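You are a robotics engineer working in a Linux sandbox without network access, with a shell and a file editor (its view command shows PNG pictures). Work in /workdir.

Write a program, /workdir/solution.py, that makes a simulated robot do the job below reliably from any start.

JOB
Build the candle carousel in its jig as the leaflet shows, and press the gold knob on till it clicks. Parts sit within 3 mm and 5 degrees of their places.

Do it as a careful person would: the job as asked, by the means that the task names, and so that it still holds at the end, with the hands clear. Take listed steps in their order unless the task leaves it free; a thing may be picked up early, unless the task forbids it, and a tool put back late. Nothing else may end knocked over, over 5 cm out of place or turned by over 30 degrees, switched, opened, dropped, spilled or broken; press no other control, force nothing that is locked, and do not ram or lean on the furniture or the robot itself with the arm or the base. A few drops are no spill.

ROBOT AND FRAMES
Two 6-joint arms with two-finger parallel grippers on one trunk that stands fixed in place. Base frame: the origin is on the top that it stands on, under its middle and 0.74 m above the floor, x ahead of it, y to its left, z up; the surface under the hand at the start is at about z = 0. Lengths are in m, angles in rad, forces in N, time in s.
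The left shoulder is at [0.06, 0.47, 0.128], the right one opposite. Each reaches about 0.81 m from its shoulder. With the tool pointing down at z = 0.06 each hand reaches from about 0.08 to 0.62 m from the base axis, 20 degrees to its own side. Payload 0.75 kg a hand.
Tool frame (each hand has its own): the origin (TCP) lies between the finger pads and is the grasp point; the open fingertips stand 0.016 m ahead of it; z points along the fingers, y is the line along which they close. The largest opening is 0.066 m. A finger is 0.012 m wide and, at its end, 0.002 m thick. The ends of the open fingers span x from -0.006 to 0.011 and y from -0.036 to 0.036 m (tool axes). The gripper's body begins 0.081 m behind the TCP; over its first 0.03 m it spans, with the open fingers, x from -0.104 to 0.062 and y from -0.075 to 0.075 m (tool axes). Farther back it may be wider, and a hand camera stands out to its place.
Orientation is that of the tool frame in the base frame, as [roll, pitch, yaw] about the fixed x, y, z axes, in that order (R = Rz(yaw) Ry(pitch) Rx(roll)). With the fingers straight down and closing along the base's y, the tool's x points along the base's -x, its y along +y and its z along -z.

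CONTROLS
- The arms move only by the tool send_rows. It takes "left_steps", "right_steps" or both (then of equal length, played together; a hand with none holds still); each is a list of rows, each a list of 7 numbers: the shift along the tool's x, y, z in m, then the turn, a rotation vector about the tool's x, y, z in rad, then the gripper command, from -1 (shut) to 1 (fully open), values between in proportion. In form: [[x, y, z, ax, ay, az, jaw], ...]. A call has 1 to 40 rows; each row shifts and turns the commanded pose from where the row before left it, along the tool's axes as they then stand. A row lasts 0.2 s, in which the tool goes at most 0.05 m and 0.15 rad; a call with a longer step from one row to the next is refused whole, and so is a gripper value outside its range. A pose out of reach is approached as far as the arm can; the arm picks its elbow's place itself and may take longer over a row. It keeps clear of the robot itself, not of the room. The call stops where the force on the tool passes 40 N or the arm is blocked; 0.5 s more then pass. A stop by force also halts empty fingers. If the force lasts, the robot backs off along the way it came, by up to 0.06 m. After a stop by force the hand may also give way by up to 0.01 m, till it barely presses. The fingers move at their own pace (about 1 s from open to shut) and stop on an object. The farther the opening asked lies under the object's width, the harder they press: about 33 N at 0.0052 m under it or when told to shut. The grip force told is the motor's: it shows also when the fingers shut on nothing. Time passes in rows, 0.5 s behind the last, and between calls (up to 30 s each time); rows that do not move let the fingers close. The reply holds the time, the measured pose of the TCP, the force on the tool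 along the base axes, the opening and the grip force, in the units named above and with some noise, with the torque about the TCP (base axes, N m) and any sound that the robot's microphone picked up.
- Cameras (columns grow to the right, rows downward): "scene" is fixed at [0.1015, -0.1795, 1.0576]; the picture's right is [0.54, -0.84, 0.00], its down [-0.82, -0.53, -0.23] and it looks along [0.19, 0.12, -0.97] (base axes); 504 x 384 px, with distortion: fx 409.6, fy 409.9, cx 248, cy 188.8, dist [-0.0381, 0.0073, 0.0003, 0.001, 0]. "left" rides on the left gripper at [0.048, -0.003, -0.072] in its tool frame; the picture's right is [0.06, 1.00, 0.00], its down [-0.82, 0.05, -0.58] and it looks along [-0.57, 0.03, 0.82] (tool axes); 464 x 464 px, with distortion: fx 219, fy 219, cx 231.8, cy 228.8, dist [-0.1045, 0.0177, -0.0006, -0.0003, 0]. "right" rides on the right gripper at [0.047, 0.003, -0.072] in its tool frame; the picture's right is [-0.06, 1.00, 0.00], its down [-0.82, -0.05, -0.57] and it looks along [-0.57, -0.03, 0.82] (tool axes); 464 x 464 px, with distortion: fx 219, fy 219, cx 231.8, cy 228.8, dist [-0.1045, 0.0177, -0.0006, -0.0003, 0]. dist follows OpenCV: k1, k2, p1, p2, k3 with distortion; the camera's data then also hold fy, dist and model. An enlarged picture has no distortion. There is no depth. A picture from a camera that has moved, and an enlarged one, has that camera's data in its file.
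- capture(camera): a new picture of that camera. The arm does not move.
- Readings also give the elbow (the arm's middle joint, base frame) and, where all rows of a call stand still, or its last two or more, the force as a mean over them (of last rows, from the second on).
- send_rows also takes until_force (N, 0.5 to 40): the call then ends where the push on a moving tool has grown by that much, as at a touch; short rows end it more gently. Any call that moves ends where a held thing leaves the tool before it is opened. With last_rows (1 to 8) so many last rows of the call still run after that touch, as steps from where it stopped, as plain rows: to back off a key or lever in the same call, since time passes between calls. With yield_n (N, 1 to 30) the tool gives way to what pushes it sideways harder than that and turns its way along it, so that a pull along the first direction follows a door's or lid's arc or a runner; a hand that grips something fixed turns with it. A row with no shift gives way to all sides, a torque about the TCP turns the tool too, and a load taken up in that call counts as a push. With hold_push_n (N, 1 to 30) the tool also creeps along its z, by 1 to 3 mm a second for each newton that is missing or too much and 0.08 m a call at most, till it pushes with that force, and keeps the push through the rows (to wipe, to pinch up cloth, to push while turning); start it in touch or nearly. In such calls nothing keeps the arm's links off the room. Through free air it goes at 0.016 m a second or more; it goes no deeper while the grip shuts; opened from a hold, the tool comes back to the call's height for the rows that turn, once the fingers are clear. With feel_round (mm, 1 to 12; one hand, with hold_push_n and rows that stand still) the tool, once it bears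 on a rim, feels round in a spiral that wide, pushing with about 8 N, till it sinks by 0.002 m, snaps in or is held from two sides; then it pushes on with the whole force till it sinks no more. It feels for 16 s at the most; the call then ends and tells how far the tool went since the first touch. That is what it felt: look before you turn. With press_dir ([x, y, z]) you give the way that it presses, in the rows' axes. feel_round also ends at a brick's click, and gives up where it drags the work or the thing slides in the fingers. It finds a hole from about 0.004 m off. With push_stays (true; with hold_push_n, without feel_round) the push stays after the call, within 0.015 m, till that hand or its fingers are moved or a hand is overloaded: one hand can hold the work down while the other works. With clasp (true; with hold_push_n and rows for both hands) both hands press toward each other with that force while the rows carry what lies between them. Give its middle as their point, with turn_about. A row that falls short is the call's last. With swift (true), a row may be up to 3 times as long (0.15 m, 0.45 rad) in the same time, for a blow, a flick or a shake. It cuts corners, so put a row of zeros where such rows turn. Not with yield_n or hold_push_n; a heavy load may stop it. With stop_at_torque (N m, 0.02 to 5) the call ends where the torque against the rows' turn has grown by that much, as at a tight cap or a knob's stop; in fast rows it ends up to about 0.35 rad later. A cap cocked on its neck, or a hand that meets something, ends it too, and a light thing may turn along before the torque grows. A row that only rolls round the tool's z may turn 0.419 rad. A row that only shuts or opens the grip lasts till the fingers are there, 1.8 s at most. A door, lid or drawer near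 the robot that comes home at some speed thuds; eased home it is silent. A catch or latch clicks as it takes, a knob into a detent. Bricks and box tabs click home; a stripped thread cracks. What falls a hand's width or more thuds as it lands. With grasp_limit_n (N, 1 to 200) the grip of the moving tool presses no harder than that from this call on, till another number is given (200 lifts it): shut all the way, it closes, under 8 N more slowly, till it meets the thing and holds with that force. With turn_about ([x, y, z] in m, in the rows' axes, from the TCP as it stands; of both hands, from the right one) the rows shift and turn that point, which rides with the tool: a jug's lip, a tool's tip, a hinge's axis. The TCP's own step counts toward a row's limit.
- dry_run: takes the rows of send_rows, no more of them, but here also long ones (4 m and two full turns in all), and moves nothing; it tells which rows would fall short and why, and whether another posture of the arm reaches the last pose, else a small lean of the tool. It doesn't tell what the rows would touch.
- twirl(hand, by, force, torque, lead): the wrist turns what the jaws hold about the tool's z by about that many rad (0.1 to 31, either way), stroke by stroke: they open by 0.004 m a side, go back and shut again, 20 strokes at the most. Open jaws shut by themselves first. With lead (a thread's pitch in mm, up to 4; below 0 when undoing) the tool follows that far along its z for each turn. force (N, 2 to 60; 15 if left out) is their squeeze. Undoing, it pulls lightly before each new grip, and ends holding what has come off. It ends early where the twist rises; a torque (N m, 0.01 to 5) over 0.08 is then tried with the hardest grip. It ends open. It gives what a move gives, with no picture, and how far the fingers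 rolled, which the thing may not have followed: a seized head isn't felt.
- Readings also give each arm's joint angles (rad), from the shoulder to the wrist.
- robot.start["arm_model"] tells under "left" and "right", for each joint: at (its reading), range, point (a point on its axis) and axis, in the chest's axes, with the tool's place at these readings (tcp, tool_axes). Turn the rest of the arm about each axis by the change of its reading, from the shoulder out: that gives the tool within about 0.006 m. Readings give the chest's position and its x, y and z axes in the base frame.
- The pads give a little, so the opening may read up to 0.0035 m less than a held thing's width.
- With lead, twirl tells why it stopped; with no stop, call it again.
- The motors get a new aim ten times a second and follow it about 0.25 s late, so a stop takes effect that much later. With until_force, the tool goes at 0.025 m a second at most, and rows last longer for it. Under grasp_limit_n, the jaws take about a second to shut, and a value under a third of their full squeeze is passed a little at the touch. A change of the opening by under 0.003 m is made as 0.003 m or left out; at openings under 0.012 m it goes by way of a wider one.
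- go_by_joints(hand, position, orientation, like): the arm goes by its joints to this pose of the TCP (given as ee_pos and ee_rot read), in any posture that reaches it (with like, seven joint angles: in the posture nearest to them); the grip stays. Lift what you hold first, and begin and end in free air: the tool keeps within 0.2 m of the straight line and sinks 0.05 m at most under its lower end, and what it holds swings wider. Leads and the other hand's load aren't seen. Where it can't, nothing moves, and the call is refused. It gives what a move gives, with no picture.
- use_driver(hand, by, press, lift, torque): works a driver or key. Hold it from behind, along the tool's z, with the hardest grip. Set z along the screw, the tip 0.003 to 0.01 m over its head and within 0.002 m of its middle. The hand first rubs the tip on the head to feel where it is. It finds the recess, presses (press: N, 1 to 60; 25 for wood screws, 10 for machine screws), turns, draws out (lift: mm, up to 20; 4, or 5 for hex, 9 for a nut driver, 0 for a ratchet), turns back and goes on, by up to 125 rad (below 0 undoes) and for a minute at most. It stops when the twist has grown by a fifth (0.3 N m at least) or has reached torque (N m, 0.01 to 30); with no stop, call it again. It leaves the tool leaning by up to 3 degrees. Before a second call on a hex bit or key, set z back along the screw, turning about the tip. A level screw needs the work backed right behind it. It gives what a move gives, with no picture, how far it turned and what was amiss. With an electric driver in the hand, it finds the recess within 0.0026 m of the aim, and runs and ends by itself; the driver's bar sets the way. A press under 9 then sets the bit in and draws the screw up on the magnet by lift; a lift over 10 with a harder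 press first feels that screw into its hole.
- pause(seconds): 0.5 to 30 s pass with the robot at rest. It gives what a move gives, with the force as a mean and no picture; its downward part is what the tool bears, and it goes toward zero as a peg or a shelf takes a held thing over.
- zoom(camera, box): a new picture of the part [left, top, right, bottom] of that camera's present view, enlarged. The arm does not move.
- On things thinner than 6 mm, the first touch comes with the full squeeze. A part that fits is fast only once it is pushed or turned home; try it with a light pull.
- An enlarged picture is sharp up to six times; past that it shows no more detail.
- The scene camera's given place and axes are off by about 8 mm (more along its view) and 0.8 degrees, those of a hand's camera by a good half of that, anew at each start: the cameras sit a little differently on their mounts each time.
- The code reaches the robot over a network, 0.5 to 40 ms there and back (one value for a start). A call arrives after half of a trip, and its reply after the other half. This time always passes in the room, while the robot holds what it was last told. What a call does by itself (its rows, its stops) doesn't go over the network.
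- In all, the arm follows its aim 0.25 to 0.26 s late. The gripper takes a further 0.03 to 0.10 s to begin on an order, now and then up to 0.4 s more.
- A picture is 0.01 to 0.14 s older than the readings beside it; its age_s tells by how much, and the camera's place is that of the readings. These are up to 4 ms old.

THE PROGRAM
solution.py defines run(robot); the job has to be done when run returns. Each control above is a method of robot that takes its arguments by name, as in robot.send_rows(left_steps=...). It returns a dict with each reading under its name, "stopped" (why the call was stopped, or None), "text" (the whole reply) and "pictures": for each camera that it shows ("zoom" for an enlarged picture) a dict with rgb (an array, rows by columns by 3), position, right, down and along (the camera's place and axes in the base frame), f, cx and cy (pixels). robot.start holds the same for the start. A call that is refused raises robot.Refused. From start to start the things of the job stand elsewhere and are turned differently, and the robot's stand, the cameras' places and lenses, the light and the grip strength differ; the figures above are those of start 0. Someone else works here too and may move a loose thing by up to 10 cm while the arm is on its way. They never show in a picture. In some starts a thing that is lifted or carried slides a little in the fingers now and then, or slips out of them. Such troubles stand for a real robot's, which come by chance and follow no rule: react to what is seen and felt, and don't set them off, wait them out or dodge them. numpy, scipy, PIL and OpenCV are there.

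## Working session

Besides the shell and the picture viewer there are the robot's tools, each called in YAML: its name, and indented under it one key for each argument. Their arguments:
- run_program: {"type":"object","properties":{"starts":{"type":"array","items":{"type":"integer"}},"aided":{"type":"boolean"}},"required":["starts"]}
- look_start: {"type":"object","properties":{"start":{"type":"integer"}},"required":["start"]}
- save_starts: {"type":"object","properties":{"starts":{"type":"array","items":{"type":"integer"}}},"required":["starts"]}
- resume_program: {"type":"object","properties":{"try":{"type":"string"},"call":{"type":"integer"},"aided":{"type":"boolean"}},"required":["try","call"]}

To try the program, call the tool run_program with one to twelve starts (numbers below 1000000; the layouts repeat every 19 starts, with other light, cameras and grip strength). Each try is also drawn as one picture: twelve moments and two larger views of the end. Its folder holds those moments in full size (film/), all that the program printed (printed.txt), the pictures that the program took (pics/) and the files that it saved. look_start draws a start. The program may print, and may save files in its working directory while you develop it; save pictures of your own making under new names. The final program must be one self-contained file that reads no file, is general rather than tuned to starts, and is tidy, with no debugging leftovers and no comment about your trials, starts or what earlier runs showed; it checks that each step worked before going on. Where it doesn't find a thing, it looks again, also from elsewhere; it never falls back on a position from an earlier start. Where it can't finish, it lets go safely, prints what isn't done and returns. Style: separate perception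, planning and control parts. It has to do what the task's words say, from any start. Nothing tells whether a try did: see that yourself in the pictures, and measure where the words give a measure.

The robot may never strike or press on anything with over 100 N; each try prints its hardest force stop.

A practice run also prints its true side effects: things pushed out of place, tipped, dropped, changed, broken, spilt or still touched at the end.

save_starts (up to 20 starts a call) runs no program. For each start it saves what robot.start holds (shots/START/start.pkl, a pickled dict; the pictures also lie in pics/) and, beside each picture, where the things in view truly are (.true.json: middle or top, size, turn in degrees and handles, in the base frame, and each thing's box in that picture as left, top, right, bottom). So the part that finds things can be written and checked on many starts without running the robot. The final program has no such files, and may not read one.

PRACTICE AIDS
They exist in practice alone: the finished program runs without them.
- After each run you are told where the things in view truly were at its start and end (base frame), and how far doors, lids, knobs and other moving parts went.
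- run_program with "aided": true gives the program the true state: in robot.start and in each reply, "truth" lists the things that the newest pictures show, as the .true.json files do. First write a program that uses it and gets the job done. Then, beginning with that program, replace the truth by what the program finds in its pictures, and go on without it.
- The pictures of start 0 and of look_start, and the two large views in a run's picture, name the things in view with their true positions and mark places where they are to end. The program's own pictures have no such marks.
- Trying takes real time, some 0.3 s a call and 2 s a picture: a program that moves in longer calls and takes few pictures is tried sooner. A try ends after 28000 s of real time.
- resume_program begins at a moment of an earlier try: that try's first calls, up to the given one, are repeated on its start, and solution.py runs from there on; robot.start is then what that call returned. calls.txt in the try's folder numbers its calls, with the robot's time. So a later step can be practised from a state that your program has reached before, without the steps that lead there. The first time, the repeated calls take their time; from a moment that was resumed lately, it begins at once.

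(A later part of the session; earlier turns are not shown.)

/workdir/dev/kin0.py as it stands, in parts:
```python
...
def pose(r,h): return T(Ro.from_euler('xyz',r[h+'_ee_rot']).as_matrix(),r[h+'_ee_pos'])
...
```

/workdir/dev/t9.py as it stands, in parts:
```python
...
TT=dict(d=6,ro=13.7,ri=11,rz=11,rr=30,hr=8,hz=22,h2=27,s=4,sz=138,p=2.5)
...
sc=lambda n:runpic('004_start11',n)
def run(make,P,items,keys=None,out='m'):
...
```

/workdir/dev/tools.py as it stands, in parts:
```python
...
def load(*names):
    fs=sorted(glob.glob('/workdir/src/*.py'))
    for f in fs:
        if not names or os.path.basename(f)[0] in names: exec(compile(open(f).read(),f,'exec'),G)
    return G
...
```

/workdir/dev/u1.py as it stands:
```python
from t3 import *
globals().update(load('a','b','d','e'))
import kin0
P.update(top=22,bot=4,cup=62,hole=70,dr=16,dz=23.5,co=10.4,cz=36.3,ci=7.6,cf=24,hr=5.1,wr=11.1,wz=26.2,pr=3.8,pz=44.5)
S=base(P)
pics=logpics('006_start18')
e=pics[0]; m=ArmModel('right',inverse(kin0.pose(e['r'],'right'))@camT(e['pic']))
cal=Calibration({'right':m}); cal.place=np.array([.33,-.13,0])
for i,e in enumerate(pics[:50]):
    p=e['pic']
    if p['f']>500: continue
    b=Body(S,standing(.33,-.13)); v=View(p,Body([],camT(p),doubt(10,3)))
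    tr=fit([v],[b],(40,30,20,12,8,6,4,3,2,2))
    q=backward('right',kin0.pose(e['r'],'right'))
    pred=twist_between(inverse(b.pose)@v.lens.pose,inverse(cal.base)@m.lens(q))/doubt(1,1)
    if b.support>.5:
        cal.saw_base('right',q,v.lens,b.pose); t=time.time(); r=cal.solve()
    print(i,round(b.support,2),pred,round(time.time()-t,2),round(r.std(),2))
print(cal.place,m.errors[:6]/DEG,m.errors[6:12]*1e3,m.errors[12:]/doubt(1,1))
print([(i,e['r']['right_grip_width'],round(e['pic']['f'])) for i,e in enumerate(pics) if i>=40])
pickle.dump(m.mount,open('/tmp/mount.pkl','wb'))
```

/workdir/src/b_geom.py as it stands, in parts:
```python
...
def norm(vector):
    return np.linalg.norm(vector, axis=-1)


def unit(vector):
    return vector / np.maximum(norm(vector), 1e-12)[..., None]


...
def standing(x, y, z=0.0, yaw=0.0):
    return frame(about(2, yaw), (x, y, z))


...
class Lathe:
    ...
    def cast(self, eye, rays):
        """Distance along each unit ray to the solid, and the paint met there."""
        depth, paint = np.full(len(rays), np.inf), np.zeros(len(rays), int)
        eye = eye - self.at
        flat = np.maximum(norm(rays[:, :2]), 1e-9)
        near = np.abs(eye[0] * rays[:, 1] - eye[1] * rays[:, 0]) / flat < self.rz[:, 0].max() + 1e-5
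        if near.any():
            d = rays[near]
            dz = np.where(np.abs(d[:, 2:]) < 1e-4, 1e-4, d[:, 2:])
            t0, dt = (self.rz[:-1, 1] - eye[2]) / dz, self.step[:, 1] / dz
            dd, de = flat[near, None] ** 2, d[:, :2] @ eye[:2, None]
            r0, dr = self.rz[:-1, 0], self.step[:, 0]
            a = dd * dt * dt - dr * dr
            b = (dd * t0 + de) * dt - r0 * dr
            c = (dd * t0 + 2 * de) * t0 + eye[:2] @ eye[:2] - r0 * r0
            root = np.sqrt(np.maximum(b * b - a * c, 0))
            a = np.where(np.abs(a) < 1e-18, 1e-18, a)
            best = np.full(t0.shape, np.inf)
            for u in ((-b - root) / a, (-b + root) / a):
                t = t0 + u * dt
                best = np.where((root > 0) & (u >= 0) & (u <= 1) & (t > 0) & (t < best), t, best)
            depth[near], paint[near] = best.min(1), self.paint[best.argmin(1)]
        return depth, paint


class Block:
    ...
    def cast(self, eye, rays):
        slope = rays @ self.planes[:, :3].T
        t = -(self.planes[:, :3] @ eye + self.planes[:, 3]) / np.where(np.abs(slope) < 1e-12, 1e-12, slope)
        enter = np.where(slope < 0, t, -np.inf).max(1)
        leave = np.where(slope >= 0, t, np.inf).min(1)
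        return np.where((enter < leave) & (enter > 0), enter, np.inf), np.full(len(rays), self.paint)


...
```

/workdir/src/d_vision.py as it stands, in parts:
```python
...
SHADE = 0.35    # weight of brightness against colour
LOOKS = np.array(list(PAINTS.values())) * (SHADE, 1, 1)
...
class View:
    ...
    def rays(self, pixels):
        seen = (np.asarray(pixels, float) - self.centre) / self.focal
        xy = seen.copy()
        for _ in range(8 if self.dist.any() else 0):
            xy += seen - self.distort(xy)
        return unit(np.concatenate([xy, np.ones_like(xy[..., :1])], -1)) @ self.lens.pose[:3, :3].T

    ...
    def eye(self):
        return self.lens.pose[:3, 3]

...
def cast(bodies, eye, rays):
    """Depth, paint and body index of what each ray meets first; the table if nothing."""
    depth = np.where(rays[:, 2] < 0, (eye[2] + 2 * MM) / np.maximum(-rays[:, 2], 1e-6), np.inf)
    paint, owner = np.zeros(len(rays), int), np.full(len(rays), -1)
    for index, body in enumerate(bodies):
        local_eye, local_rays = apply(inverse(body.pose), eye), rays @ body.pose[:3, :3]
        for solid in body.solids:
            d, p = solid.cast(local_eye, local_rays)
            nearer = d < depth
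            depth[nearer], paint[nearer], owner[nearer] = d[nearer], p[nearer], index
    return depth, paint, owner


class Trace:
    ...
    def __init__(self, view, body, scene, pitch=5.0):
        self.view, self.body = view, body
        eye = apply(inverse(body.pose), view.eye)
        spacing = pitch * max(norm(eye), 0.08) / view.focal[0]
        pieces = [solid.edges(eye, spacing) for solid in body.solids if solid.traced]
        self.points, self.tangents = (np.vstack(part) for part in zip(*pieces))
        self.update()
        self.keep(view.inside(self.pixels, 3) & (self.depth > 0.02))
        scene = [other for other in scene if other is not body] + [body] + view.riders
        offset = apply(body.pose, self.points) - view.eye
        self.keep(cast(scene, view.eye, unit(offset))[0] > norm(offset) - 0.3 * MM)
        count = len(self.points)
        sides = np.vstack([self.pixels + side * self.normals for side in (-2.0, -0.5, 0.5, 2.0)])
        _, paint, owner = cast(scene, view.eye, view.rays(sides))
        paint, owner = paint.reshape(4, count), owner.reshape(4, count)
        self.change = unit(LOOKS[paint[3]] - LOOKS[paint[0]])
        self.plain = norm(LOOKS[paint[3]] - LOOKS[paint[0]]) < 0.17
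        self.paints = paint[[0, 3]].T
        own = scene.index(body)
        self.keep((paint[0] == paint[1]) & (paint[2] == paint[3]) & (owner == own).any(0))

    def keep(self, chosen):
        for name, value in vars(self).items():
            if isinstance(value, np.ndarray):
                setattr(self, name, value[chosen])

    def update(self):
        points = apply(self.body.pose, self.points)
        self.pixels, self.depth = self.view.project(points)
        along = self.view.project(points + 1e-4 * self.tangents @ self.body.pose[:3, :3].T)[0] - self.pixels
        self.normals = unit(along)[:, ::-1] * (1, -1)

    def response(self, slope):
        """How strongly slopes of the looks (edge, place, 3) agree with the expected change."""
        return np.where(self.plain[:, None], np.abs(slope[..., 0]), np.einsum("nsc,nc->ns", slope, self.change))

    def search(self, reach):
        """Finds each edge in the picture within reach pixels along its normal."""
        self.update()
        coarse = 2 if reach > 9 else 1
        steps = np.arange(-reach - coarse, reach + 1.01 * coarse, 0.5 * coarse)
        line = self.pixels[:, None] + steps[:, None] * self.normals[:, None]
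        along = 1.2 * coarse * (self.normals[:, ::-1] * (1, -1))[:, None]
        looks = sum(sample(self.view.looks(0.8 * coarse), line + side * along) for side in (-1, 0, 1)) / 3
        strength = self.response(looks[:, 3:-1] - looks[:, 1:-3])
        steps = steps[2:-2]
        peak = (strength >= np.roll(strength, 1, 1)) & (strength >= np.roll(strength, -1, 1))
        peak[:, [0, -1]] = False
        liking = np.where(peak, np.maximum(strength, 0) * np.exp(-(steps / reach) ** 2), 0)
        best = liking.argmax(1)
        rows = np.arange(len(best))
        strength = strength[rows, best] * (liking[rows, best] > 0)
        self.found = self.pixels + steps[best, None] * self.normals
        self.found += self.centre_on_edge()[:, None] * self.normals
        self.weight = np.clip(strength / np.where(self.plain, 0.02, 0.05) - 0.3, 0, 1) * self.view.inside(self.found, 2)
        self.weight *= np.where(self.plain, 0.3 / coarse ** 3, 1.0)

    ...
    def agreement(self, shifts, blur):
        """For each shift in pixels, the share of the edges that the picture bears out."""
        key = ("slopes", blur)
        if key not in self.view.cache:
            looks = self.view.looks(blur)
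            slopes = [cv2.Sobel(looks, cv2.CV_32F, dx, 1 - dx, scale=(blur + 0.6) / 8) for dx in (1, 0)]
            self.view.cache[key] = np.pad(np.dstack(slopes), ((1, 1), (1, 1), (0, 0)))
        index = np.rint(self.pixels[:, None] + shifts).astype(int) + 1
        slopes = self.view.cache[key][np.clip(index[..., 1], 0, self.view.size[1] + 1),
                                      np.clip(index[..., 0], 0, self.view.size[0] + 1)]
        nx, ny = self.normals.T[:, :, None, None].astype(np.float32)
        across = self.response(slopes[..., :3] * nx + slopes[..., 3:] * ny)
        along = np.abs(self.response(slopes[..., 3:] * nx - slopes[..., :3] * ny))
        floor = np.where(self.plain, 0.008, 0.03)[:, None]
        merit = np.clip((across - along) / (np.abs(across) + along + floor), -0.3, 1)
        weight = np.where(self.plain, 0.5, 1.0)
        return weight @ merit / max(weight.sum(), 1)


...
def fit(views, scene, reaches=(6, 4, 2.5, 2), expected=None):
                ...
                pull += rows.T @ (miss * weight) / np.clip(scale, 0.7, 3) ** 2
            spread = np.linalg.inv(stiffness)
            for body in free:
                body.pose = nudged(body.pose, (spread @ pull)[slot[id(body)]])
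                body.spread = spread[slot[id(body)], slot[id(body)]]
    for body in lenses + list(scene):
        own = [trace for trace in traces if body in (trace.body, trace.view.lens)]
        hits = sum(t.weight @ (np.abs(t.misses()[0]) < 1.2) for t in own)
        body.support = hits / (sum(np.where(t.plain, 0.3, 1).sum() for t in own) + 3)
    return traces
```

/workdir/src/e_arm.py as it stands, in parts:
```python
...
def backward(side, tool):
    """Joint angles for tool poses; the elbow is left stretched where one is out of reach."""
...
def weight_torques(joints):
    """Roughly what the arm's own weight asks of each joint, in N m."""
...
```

View /workdir/out/m.png

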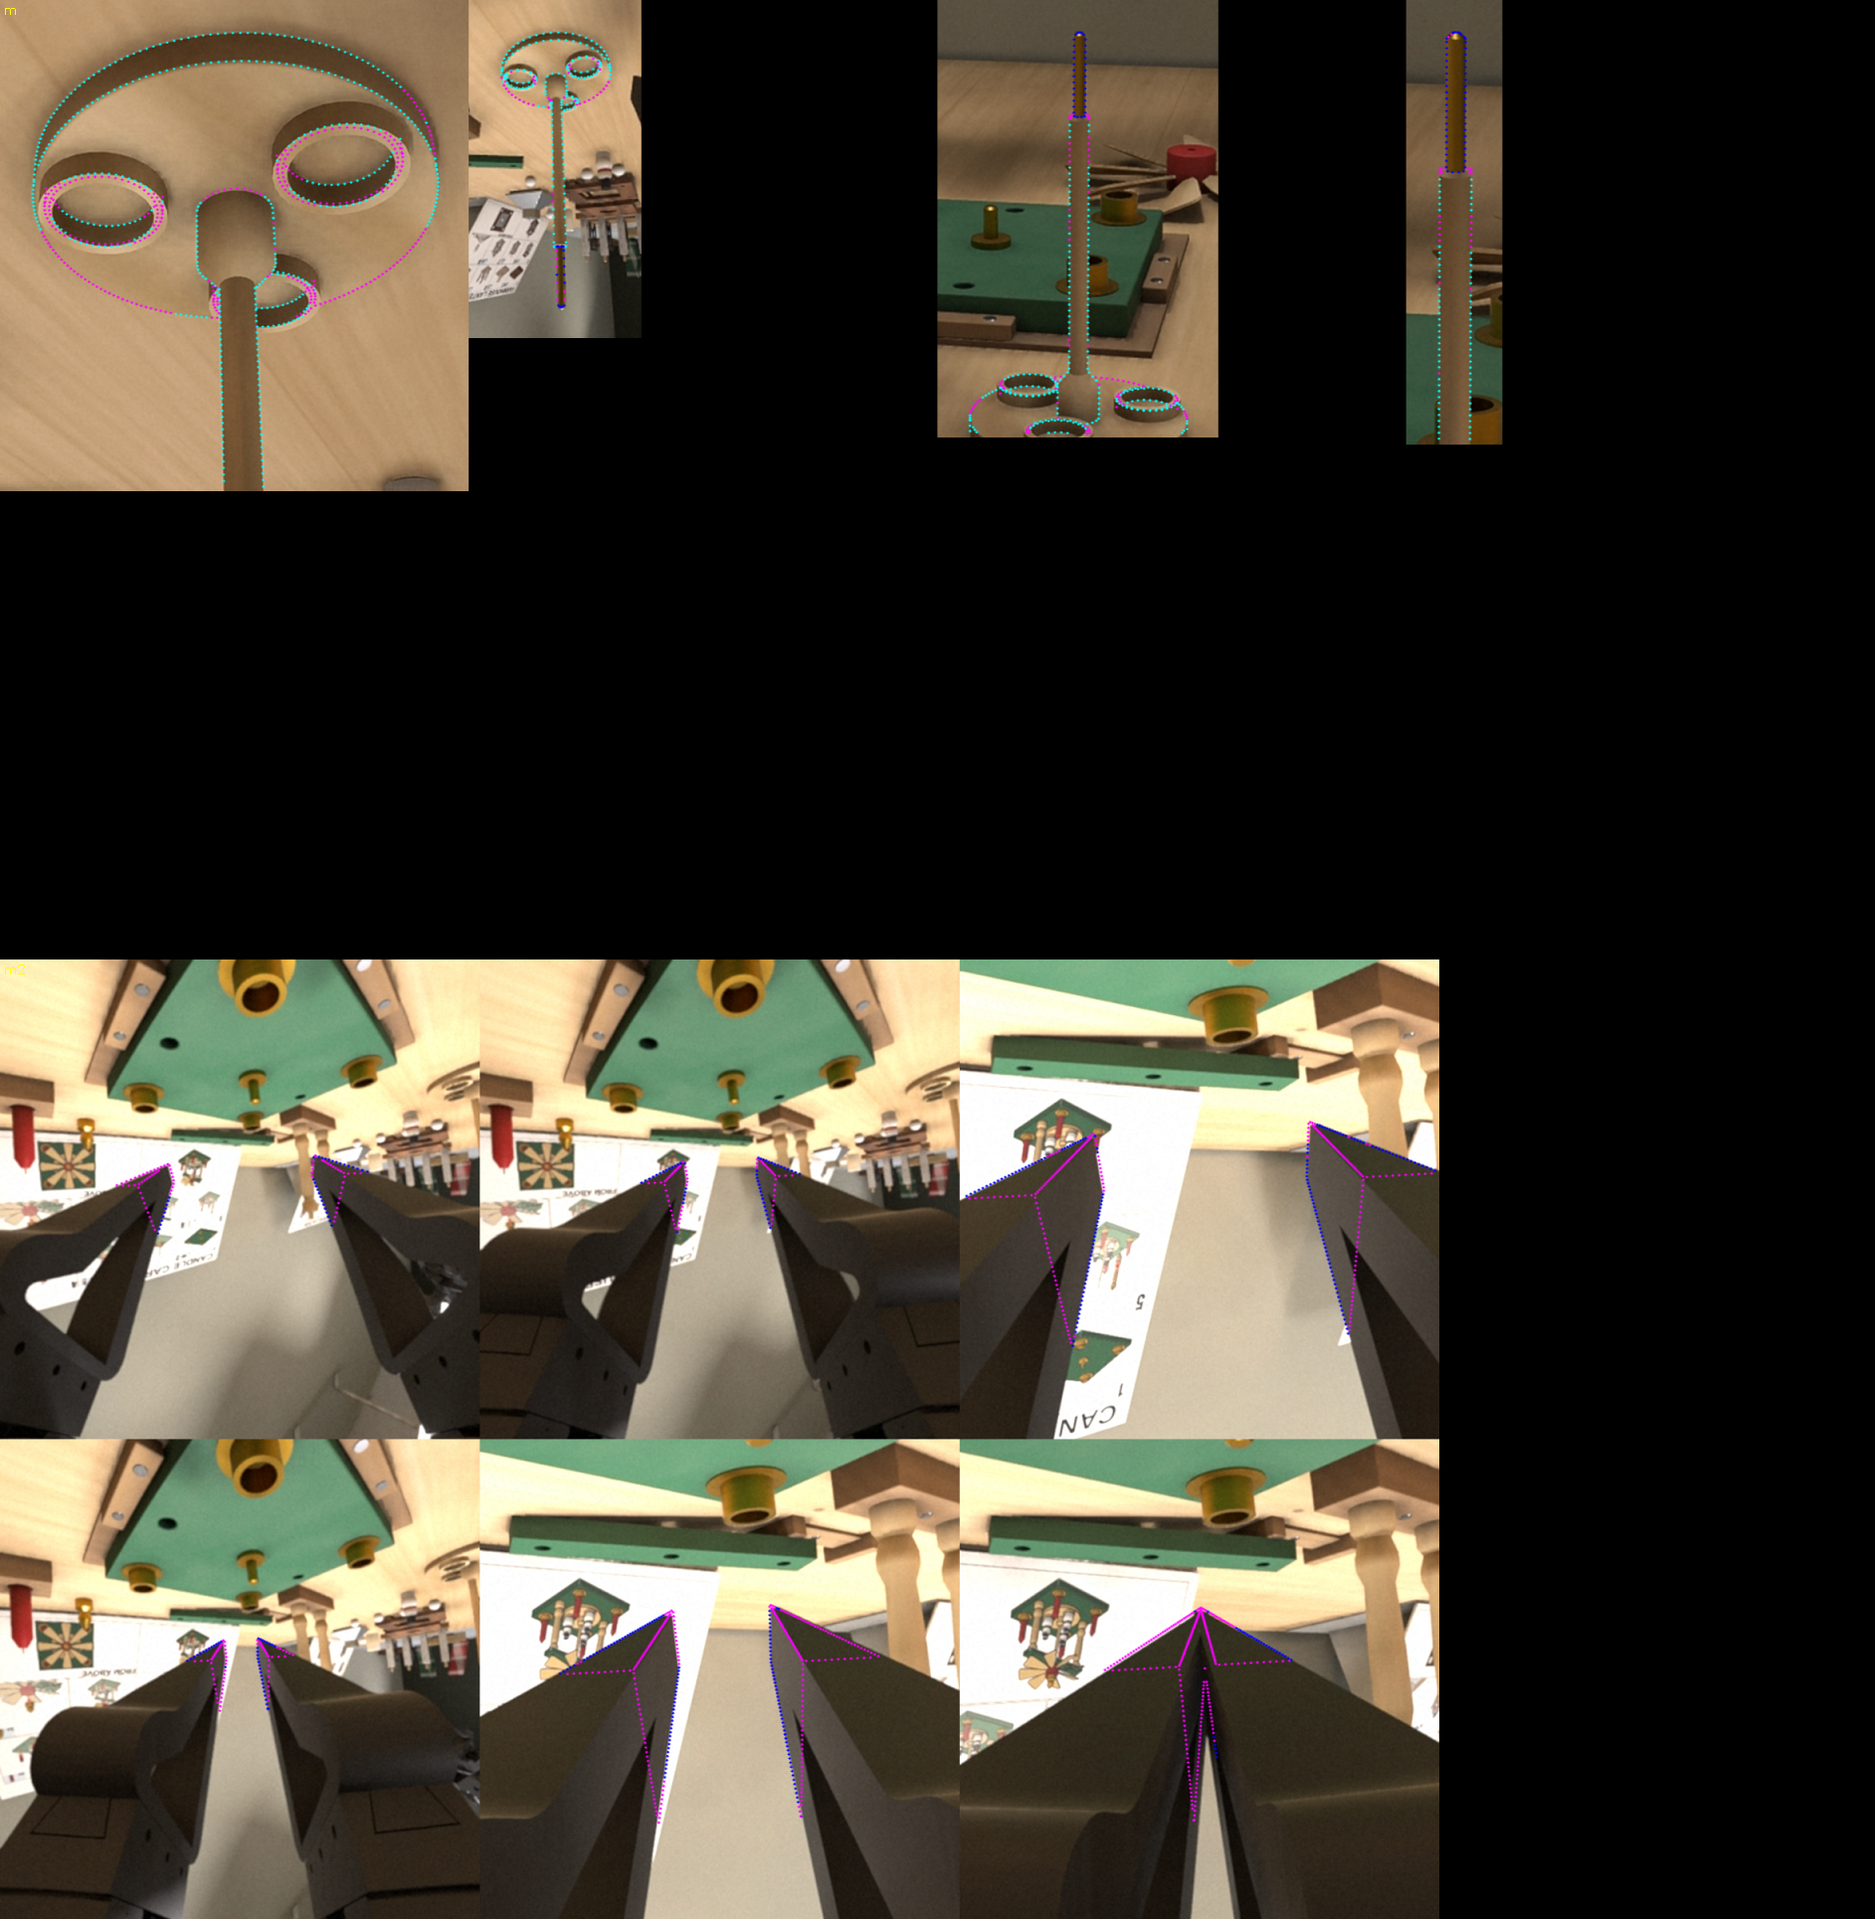

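```bash
cd /workdir; python3 - <<'E'
s=open('src/b_geom.py').read()
s=s.replace('''        """Distance along each unit ray to the solid, and the paint met there."""
        depth, paint = np.full(len(rays), np.inf), np.zeros(len(rays), int)
''','''        """Distance along each unit ray to the solid, and the paint and normal met there."""
        depth, paint, normal = np.full(len(rays), np.inf), np.zeros(len(rays), int), np.zeros_like(rays)
''')
s=s.replace('''            depth[near], paint[near] = best.min(1), self.paint[best.argmin(1)]
        return depth, paint
''','''            piece = best.argmin(1)
            depth[near], paint[near] = best.min(1), self.paint[piece]
            outward = unit(eye[:2] + d[:, :2] * np.minimum(depth[near], 9)[:, None])
            normal[near] = np.c_[outward * self.normal[piece, :1], self.normal[piece, 1]]
        return depth, paint, normal
''')
s=s.replace('''        enter = np.where(slope < 0, t, -np.inf).max(1)
        leave = np.where(slope >= 0, t, np.inf).min(1)
        return np.where((enter < leave) & (enter > 0), enter, np.inf), np.full(len(rays), self.paint)
''','''        entries = np.where(slope < 0, t, -np.inf)
        enter, leave = entries.max(1), np.where(slope >= 0, t, np.inf).min(1)
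        depth = np.where((enter < leave) & (enter > 0), enter, np.inf)
        return depth, np.full(len(rays), self.paint), self.planes[entries.argmax(1), :3]
''')
open('src/b_geom.py','w').write(s)
s=open('src/d_vision.py').read()
s=s.replace('''    """Depth, paint and body index of what each ray meets first; the table if nothing."""''','''    """Depth, paint, shade and body index of what each ray meets first; the table if nothing.
    The light comes from above, so a face is the darker the less it looks up."""''')
s=s.replace('''    paint, owner = np.zeros(len(rays), int), np.full(len(rays), -1)''','''    paint, shade, owner = np.zeros(len(rays), int), np.zeros(len(rays)), np.full(len(rays), -1)''')
s=s.replace('''            d, p = solid.cast(local_eye, local_rays)
            nearer = d < depth
            depth[nearer], paint[nearer], owner[nearer] = d[nearer], p[nearer], index
    return depth, paint, owner''','''            d, p, normal = solid.cast(local_eye, local_rays)
            nearer = d < depth
            depth[nearer], paint[nearer], owner[nearer] = d[nearer], p[nearer], index
            shade[nearer] = 0.5 * (normal[nearer] @ body.pose[2, :3] - 1)
    return depth, paint, shade, owner''')
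a=s.index("        _, paint, owner = cast(scene"); b=s.index("    def keep(")
s=s[:a]+'''        paint, shade, owner = (part.reshape(4, count) for part in cast(scene, view.eye, view.rays(sides))[1:])
        looks = LOOKS[paint] + shade[..., None] * (SHADE, 0, 0)
        change = looks[3] - looks[0]
        self.plain = norm(change) < 0.1
        self.faint = self.plain | (norm(change[:, 1:]) < 0.17) & (norm(change) < 0.3)
        self.change = unit(np.where(self.faint[:, None], change * (1, 0, 0), change))
        clean = (norm(looks[0] - looks[1]) < 0.12) & (norm(looks[2] - looks[3]) < 0.12)
        self.keep(clean & (owner == scene.index(body)).any(0) & (looks[[0, 3], :, 0].max(0) > -1.5 * SHADE))

'''+s[b:]
s=s.replace("np.where(self.plain, 0.02, 0.05)","np.where(self.faint, 0.02, 0.05)").replace("np.where(self.plain, 0.008, 0.03)","np.where(self.faint, 0.008, 0.03)")
s=s.replace("self.weight *= np.where(self.plain, 0.3 / coarse ** 3, 1.0)","self.weight *= self.worth() / np.where(self.faint, coarse ** 2, 1)")
s=s.replace('''    def response(self''','''    def worth(self):
        return np.where(self.plain, 0.2, np.where(self.faint, 0.6, 1.0))

    def response(self''')
s=s.replace('''        weight = np.where(self.plain, 0.5, 1.0)
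        return weight @ merit / max(weight.sum(), 1)''','''        return self.worth() @ merit / max(self.worth().sum(), 1)''')
s=s.replace("np.where(t.plain, 0.3, 1).sum()","t.worth().sum()")
open('src/d_vision.py','w').write(s)
E
cd dev; cat > u3.py <<'E'
from t9 import *
TT.update(d=7.6,ro=15,ri=12.2,rz=12.9,rr=31,hr=9,hz=22,h2=28,s=4,sz=141,p=2.4)
ims=run(table,TT,[(p,standing(.252,.064,0,(30-67)*DEG),[]) for p in(pics[17],pics[16],sc('001'),sc('011'))])
cv2.imwrite('../out/m.png',ims[0])
E
python3 u3.py; python3 u1.py | tail -12
```

```text
0.31 0.51 | 0.46 0.73 | 0.31 0.49 | 0.35 0.55 | d=7.66(0.09) ro=14.44(0.05) ri=11.34(0.05) rz=13.73(0.11) rr=30.93(0.05) hr=8.96(0.07) hz=21.74(0.38) h2=27.94(0.46) s=3.98(0.04) sz=140.47(0.32) p=2.37(0.04)
38 0.9 [-0.69 -1.05 -0.67  0.28 -0.06 -0.06] 0.01 0.57
39 0.85 [-0.26  0.14  0.21 -0.02 -0.09  0.04] 0.01 0.57
40 0.86 [-0.2   0.58  0.32 -0.13 -0.1   0.  ] 0.02 0.57
41 0.86 [ 0.94 -0.92  0.15  0.3   0.13  0.08] 0.01 0.57
42 0.88 [-0.35 -0.45 -0.13  0.22 -0.15  0.08] 0.02 0.57
43 0.83 [ 0.34  0.15 -0.57  0.14 -0.22 -0.13] 0.01 0.57
44 0.84 [-0.03 -0.13 -0.44  0.13 -0.24 -0.06] 0.02 0.58
45 0.83 [ 0.19 -0.06 -0.52  0.05 -0.1  -0.05] 0.01 0.58
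47 0.81 [ 0.15  0.02 -0.69  0.03 -0.07 -0.1 ] 0.01 0.58
49 0.82 [ 0.24 -0.03 -0.73  0.04 -0.09 -0.06] 0.02 0.58
[ 0.32 -0.12  0.02] [-0.   -0.25 -0.16  3.43  0.29  1.5 ] [-0.    0.13  1.25 -2.48 -3.19  0.  ] [-1.34 -2.58 -8.33 -0.45 -0.14  0.01]
[(40, 0.066, 283), (41, 0.066, 219), (42, 0.066, 283), (43, 0.066, 219), (44, 0.066, 283), (45, 0.033, 219), (46, 0.033, 640), (47, 0.015, 219), (48, 0.015, 640), (49, 0.0, 219), (50, 0.0, 640), (51, 0.0655, 642), (52, 0.0655, 219), (53, 0.0655, 642), (54, 0.0655, 219), (55, 0.0655, 642), (56, 0.0655, 219), (57, 0.0655, 642), (58, 0.0655, 219), (59, 0.0655, 642), (60, 0.0655, 219), (61, 0.0655, 642), (62, 0.0655, 219), (63, 0.0655, 642), (64, 0.0655, 219)]
```

View /workdir/out/m.png

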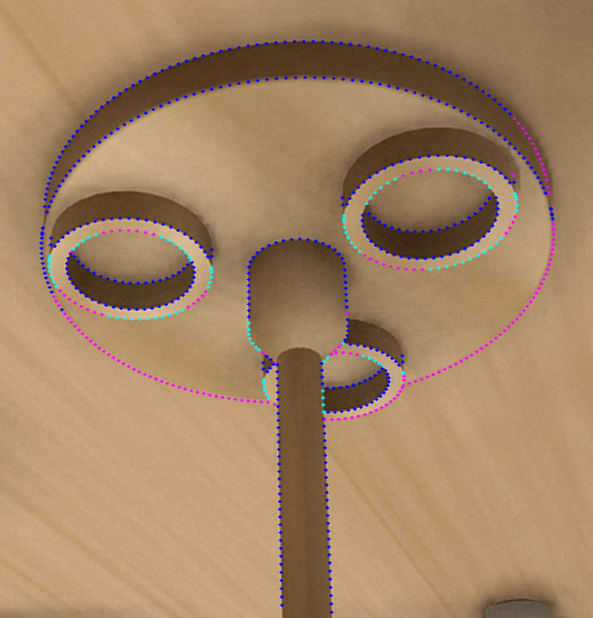

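```bash
cd /workdir/dev; cat > /tmp/a.py <<'E'
import sys; sys.path.insert(0,'/workdir/dev')
from tools import *
import kin0
globals().update(load('a','b','d','e'))
for run in('006_start18','007_start11'):
    L=[e for e in pickle.load(open(f'/workdir/runs/{run}/log.pkl','rb')) if e['tag']!='pic']
    D=[];last={}
    for e in L:
        h=e['h'];q=backward(h,kin0.pose(e['r'],h))
        if h in last and h=='right': D.append((q-e['qc'],q-last[h],weight_torques(q)))
        last[h]=q
    E,dq,T=map(np.array,zip(*D)); print(run,len(E))
    for j in range(6):
        m=np.abs(dq[:,j])>.02; s=np.sign(dq[m,j]); t=T[m,j]
        A=np.c_[t,-s,-s*np.abs(t)]; x=np.linalg.lstsq(A,E[m,j]*1e3,rcond=None)[0]
        A2=np.c_[t,-s]; x2=np.linalg.lstsq(A2,E[m,j]*1e3,rcond=None)[0]
        print(j,m.sum(),x,round((A@x-E[m,j]*1e3).std(),2),x2,round((A2@x2-E[m,j]*1e3).std(),2),t.min().round(2),t.max().round(2))
for i in range(19):
    s=pickle.load(open(f'/workdir/shots/{i}/start.pkl','rb'))
    print(i,np.array(s['left_ee_pos']),np.array(s['right_ee_pos']),end=' | ')
E
python3 /tmp/a.py
```

```text
006_start18 46
0 18 [0.   2.69 0.  ] 4.34 [0.   2.69] 4.34 -0.0 -0.0
1 15 [2.85 4.78 1.29] 2.35 [2.63 9.5 ] 2.65 1.62 5.82
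2 13 [ 3.07 -5.62  4.55] 2.32 [3.08 7.49] 2.49 2.58 3.3
3 25 [ 842.99   20.35 -882.58] 34.03 [10.01 11.15] 34.15 -0.28 0.32
4 18 [ 7.77 -0.18 15.79] 3.4 [8.4  3.55] 4.01 -0.38 0.37
5 28 [0.   3.27 0.  ] 30.7 [0.   3.27] 30.7 -0.0 -0.0
007_start11 26
0 8 [0.   3.16 0.  ] 2.37 [0.   3.16] 2.37 0.0 0.0
1 22 [2.95 2.75 2.06] 2.63 [2.82 9.84] 4.47 0.04 5.73
2 22 [  3.7  -10.37   7.2 ] 2.96 [ 3.89 11.16] 3.2 2.53 3.23
3 19 [-2.05 -0.51 28.24] 7.46 [-0.16  1.39] 7.55 -0.04 0.13
4 22 [5.15 3.5  5.31] 3.56 [5.56 4.62] 3.61 -0.01 0.38
5 21 [0.   1.81 0.  ] 8.15 [0.   1.81] 8.15 0.0 0.0
0 [0.34 0.07 0.22] [ 0.34 -0.25  0.26] | 1 [0.4  0.27 0.22] [ 0.33 -0.12  0.22] | 2 [0.34 0.11 0.26] [ 0.33 -0.12  0.22] | 3 [0.33 0.12 0.26] [ 0.32 -0.14  0.24] | 4 [ 0.29 -0.01  0.22] [ 0.28 -0.31  0.34] | 5 [0.31 0.18 0.25] [ 0.34 -0.09  0.22] | 6 [0.31 0.17 0.25] [ 0.32 -0.15  0.25] | 7 [0.37 0.2  0.22] [ 0.32 -0.14  0.27] | 8 [0.33 0.12 0.22] [ 0.31 -0.16  0.29] | 9 [0.36 0.21 0.22] [ 0.34 -0.1   0.21] | 10 [0.31 0.16 0.24] [ 0.37 -0.19  0.22] | 11 [0.35 0.03 0.22] [ 0.37 -0.32  0.24] | 12 [0.32 0.15 0.22] [ 0.31 -0.17  0.25] | 13 [0.38 0.18 0.22] [ 0.34 -0.11  0.22] | 14 [0.34 0.25 0.28] [ 0.28 -0.07  0.26] | 15 [0.4  0.47 0.2 ] [ 0.3  -0.29  0.32] | 16 [0.33 0.13 0.22] [ 0.4  -0.24  0.22] | 17 [0.29 0.2  0.28] [ 0.28 -0.06  0.27] | 18 [0.35 0.07 0.22] [ 0.42 -0.41  0.27] | 
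```

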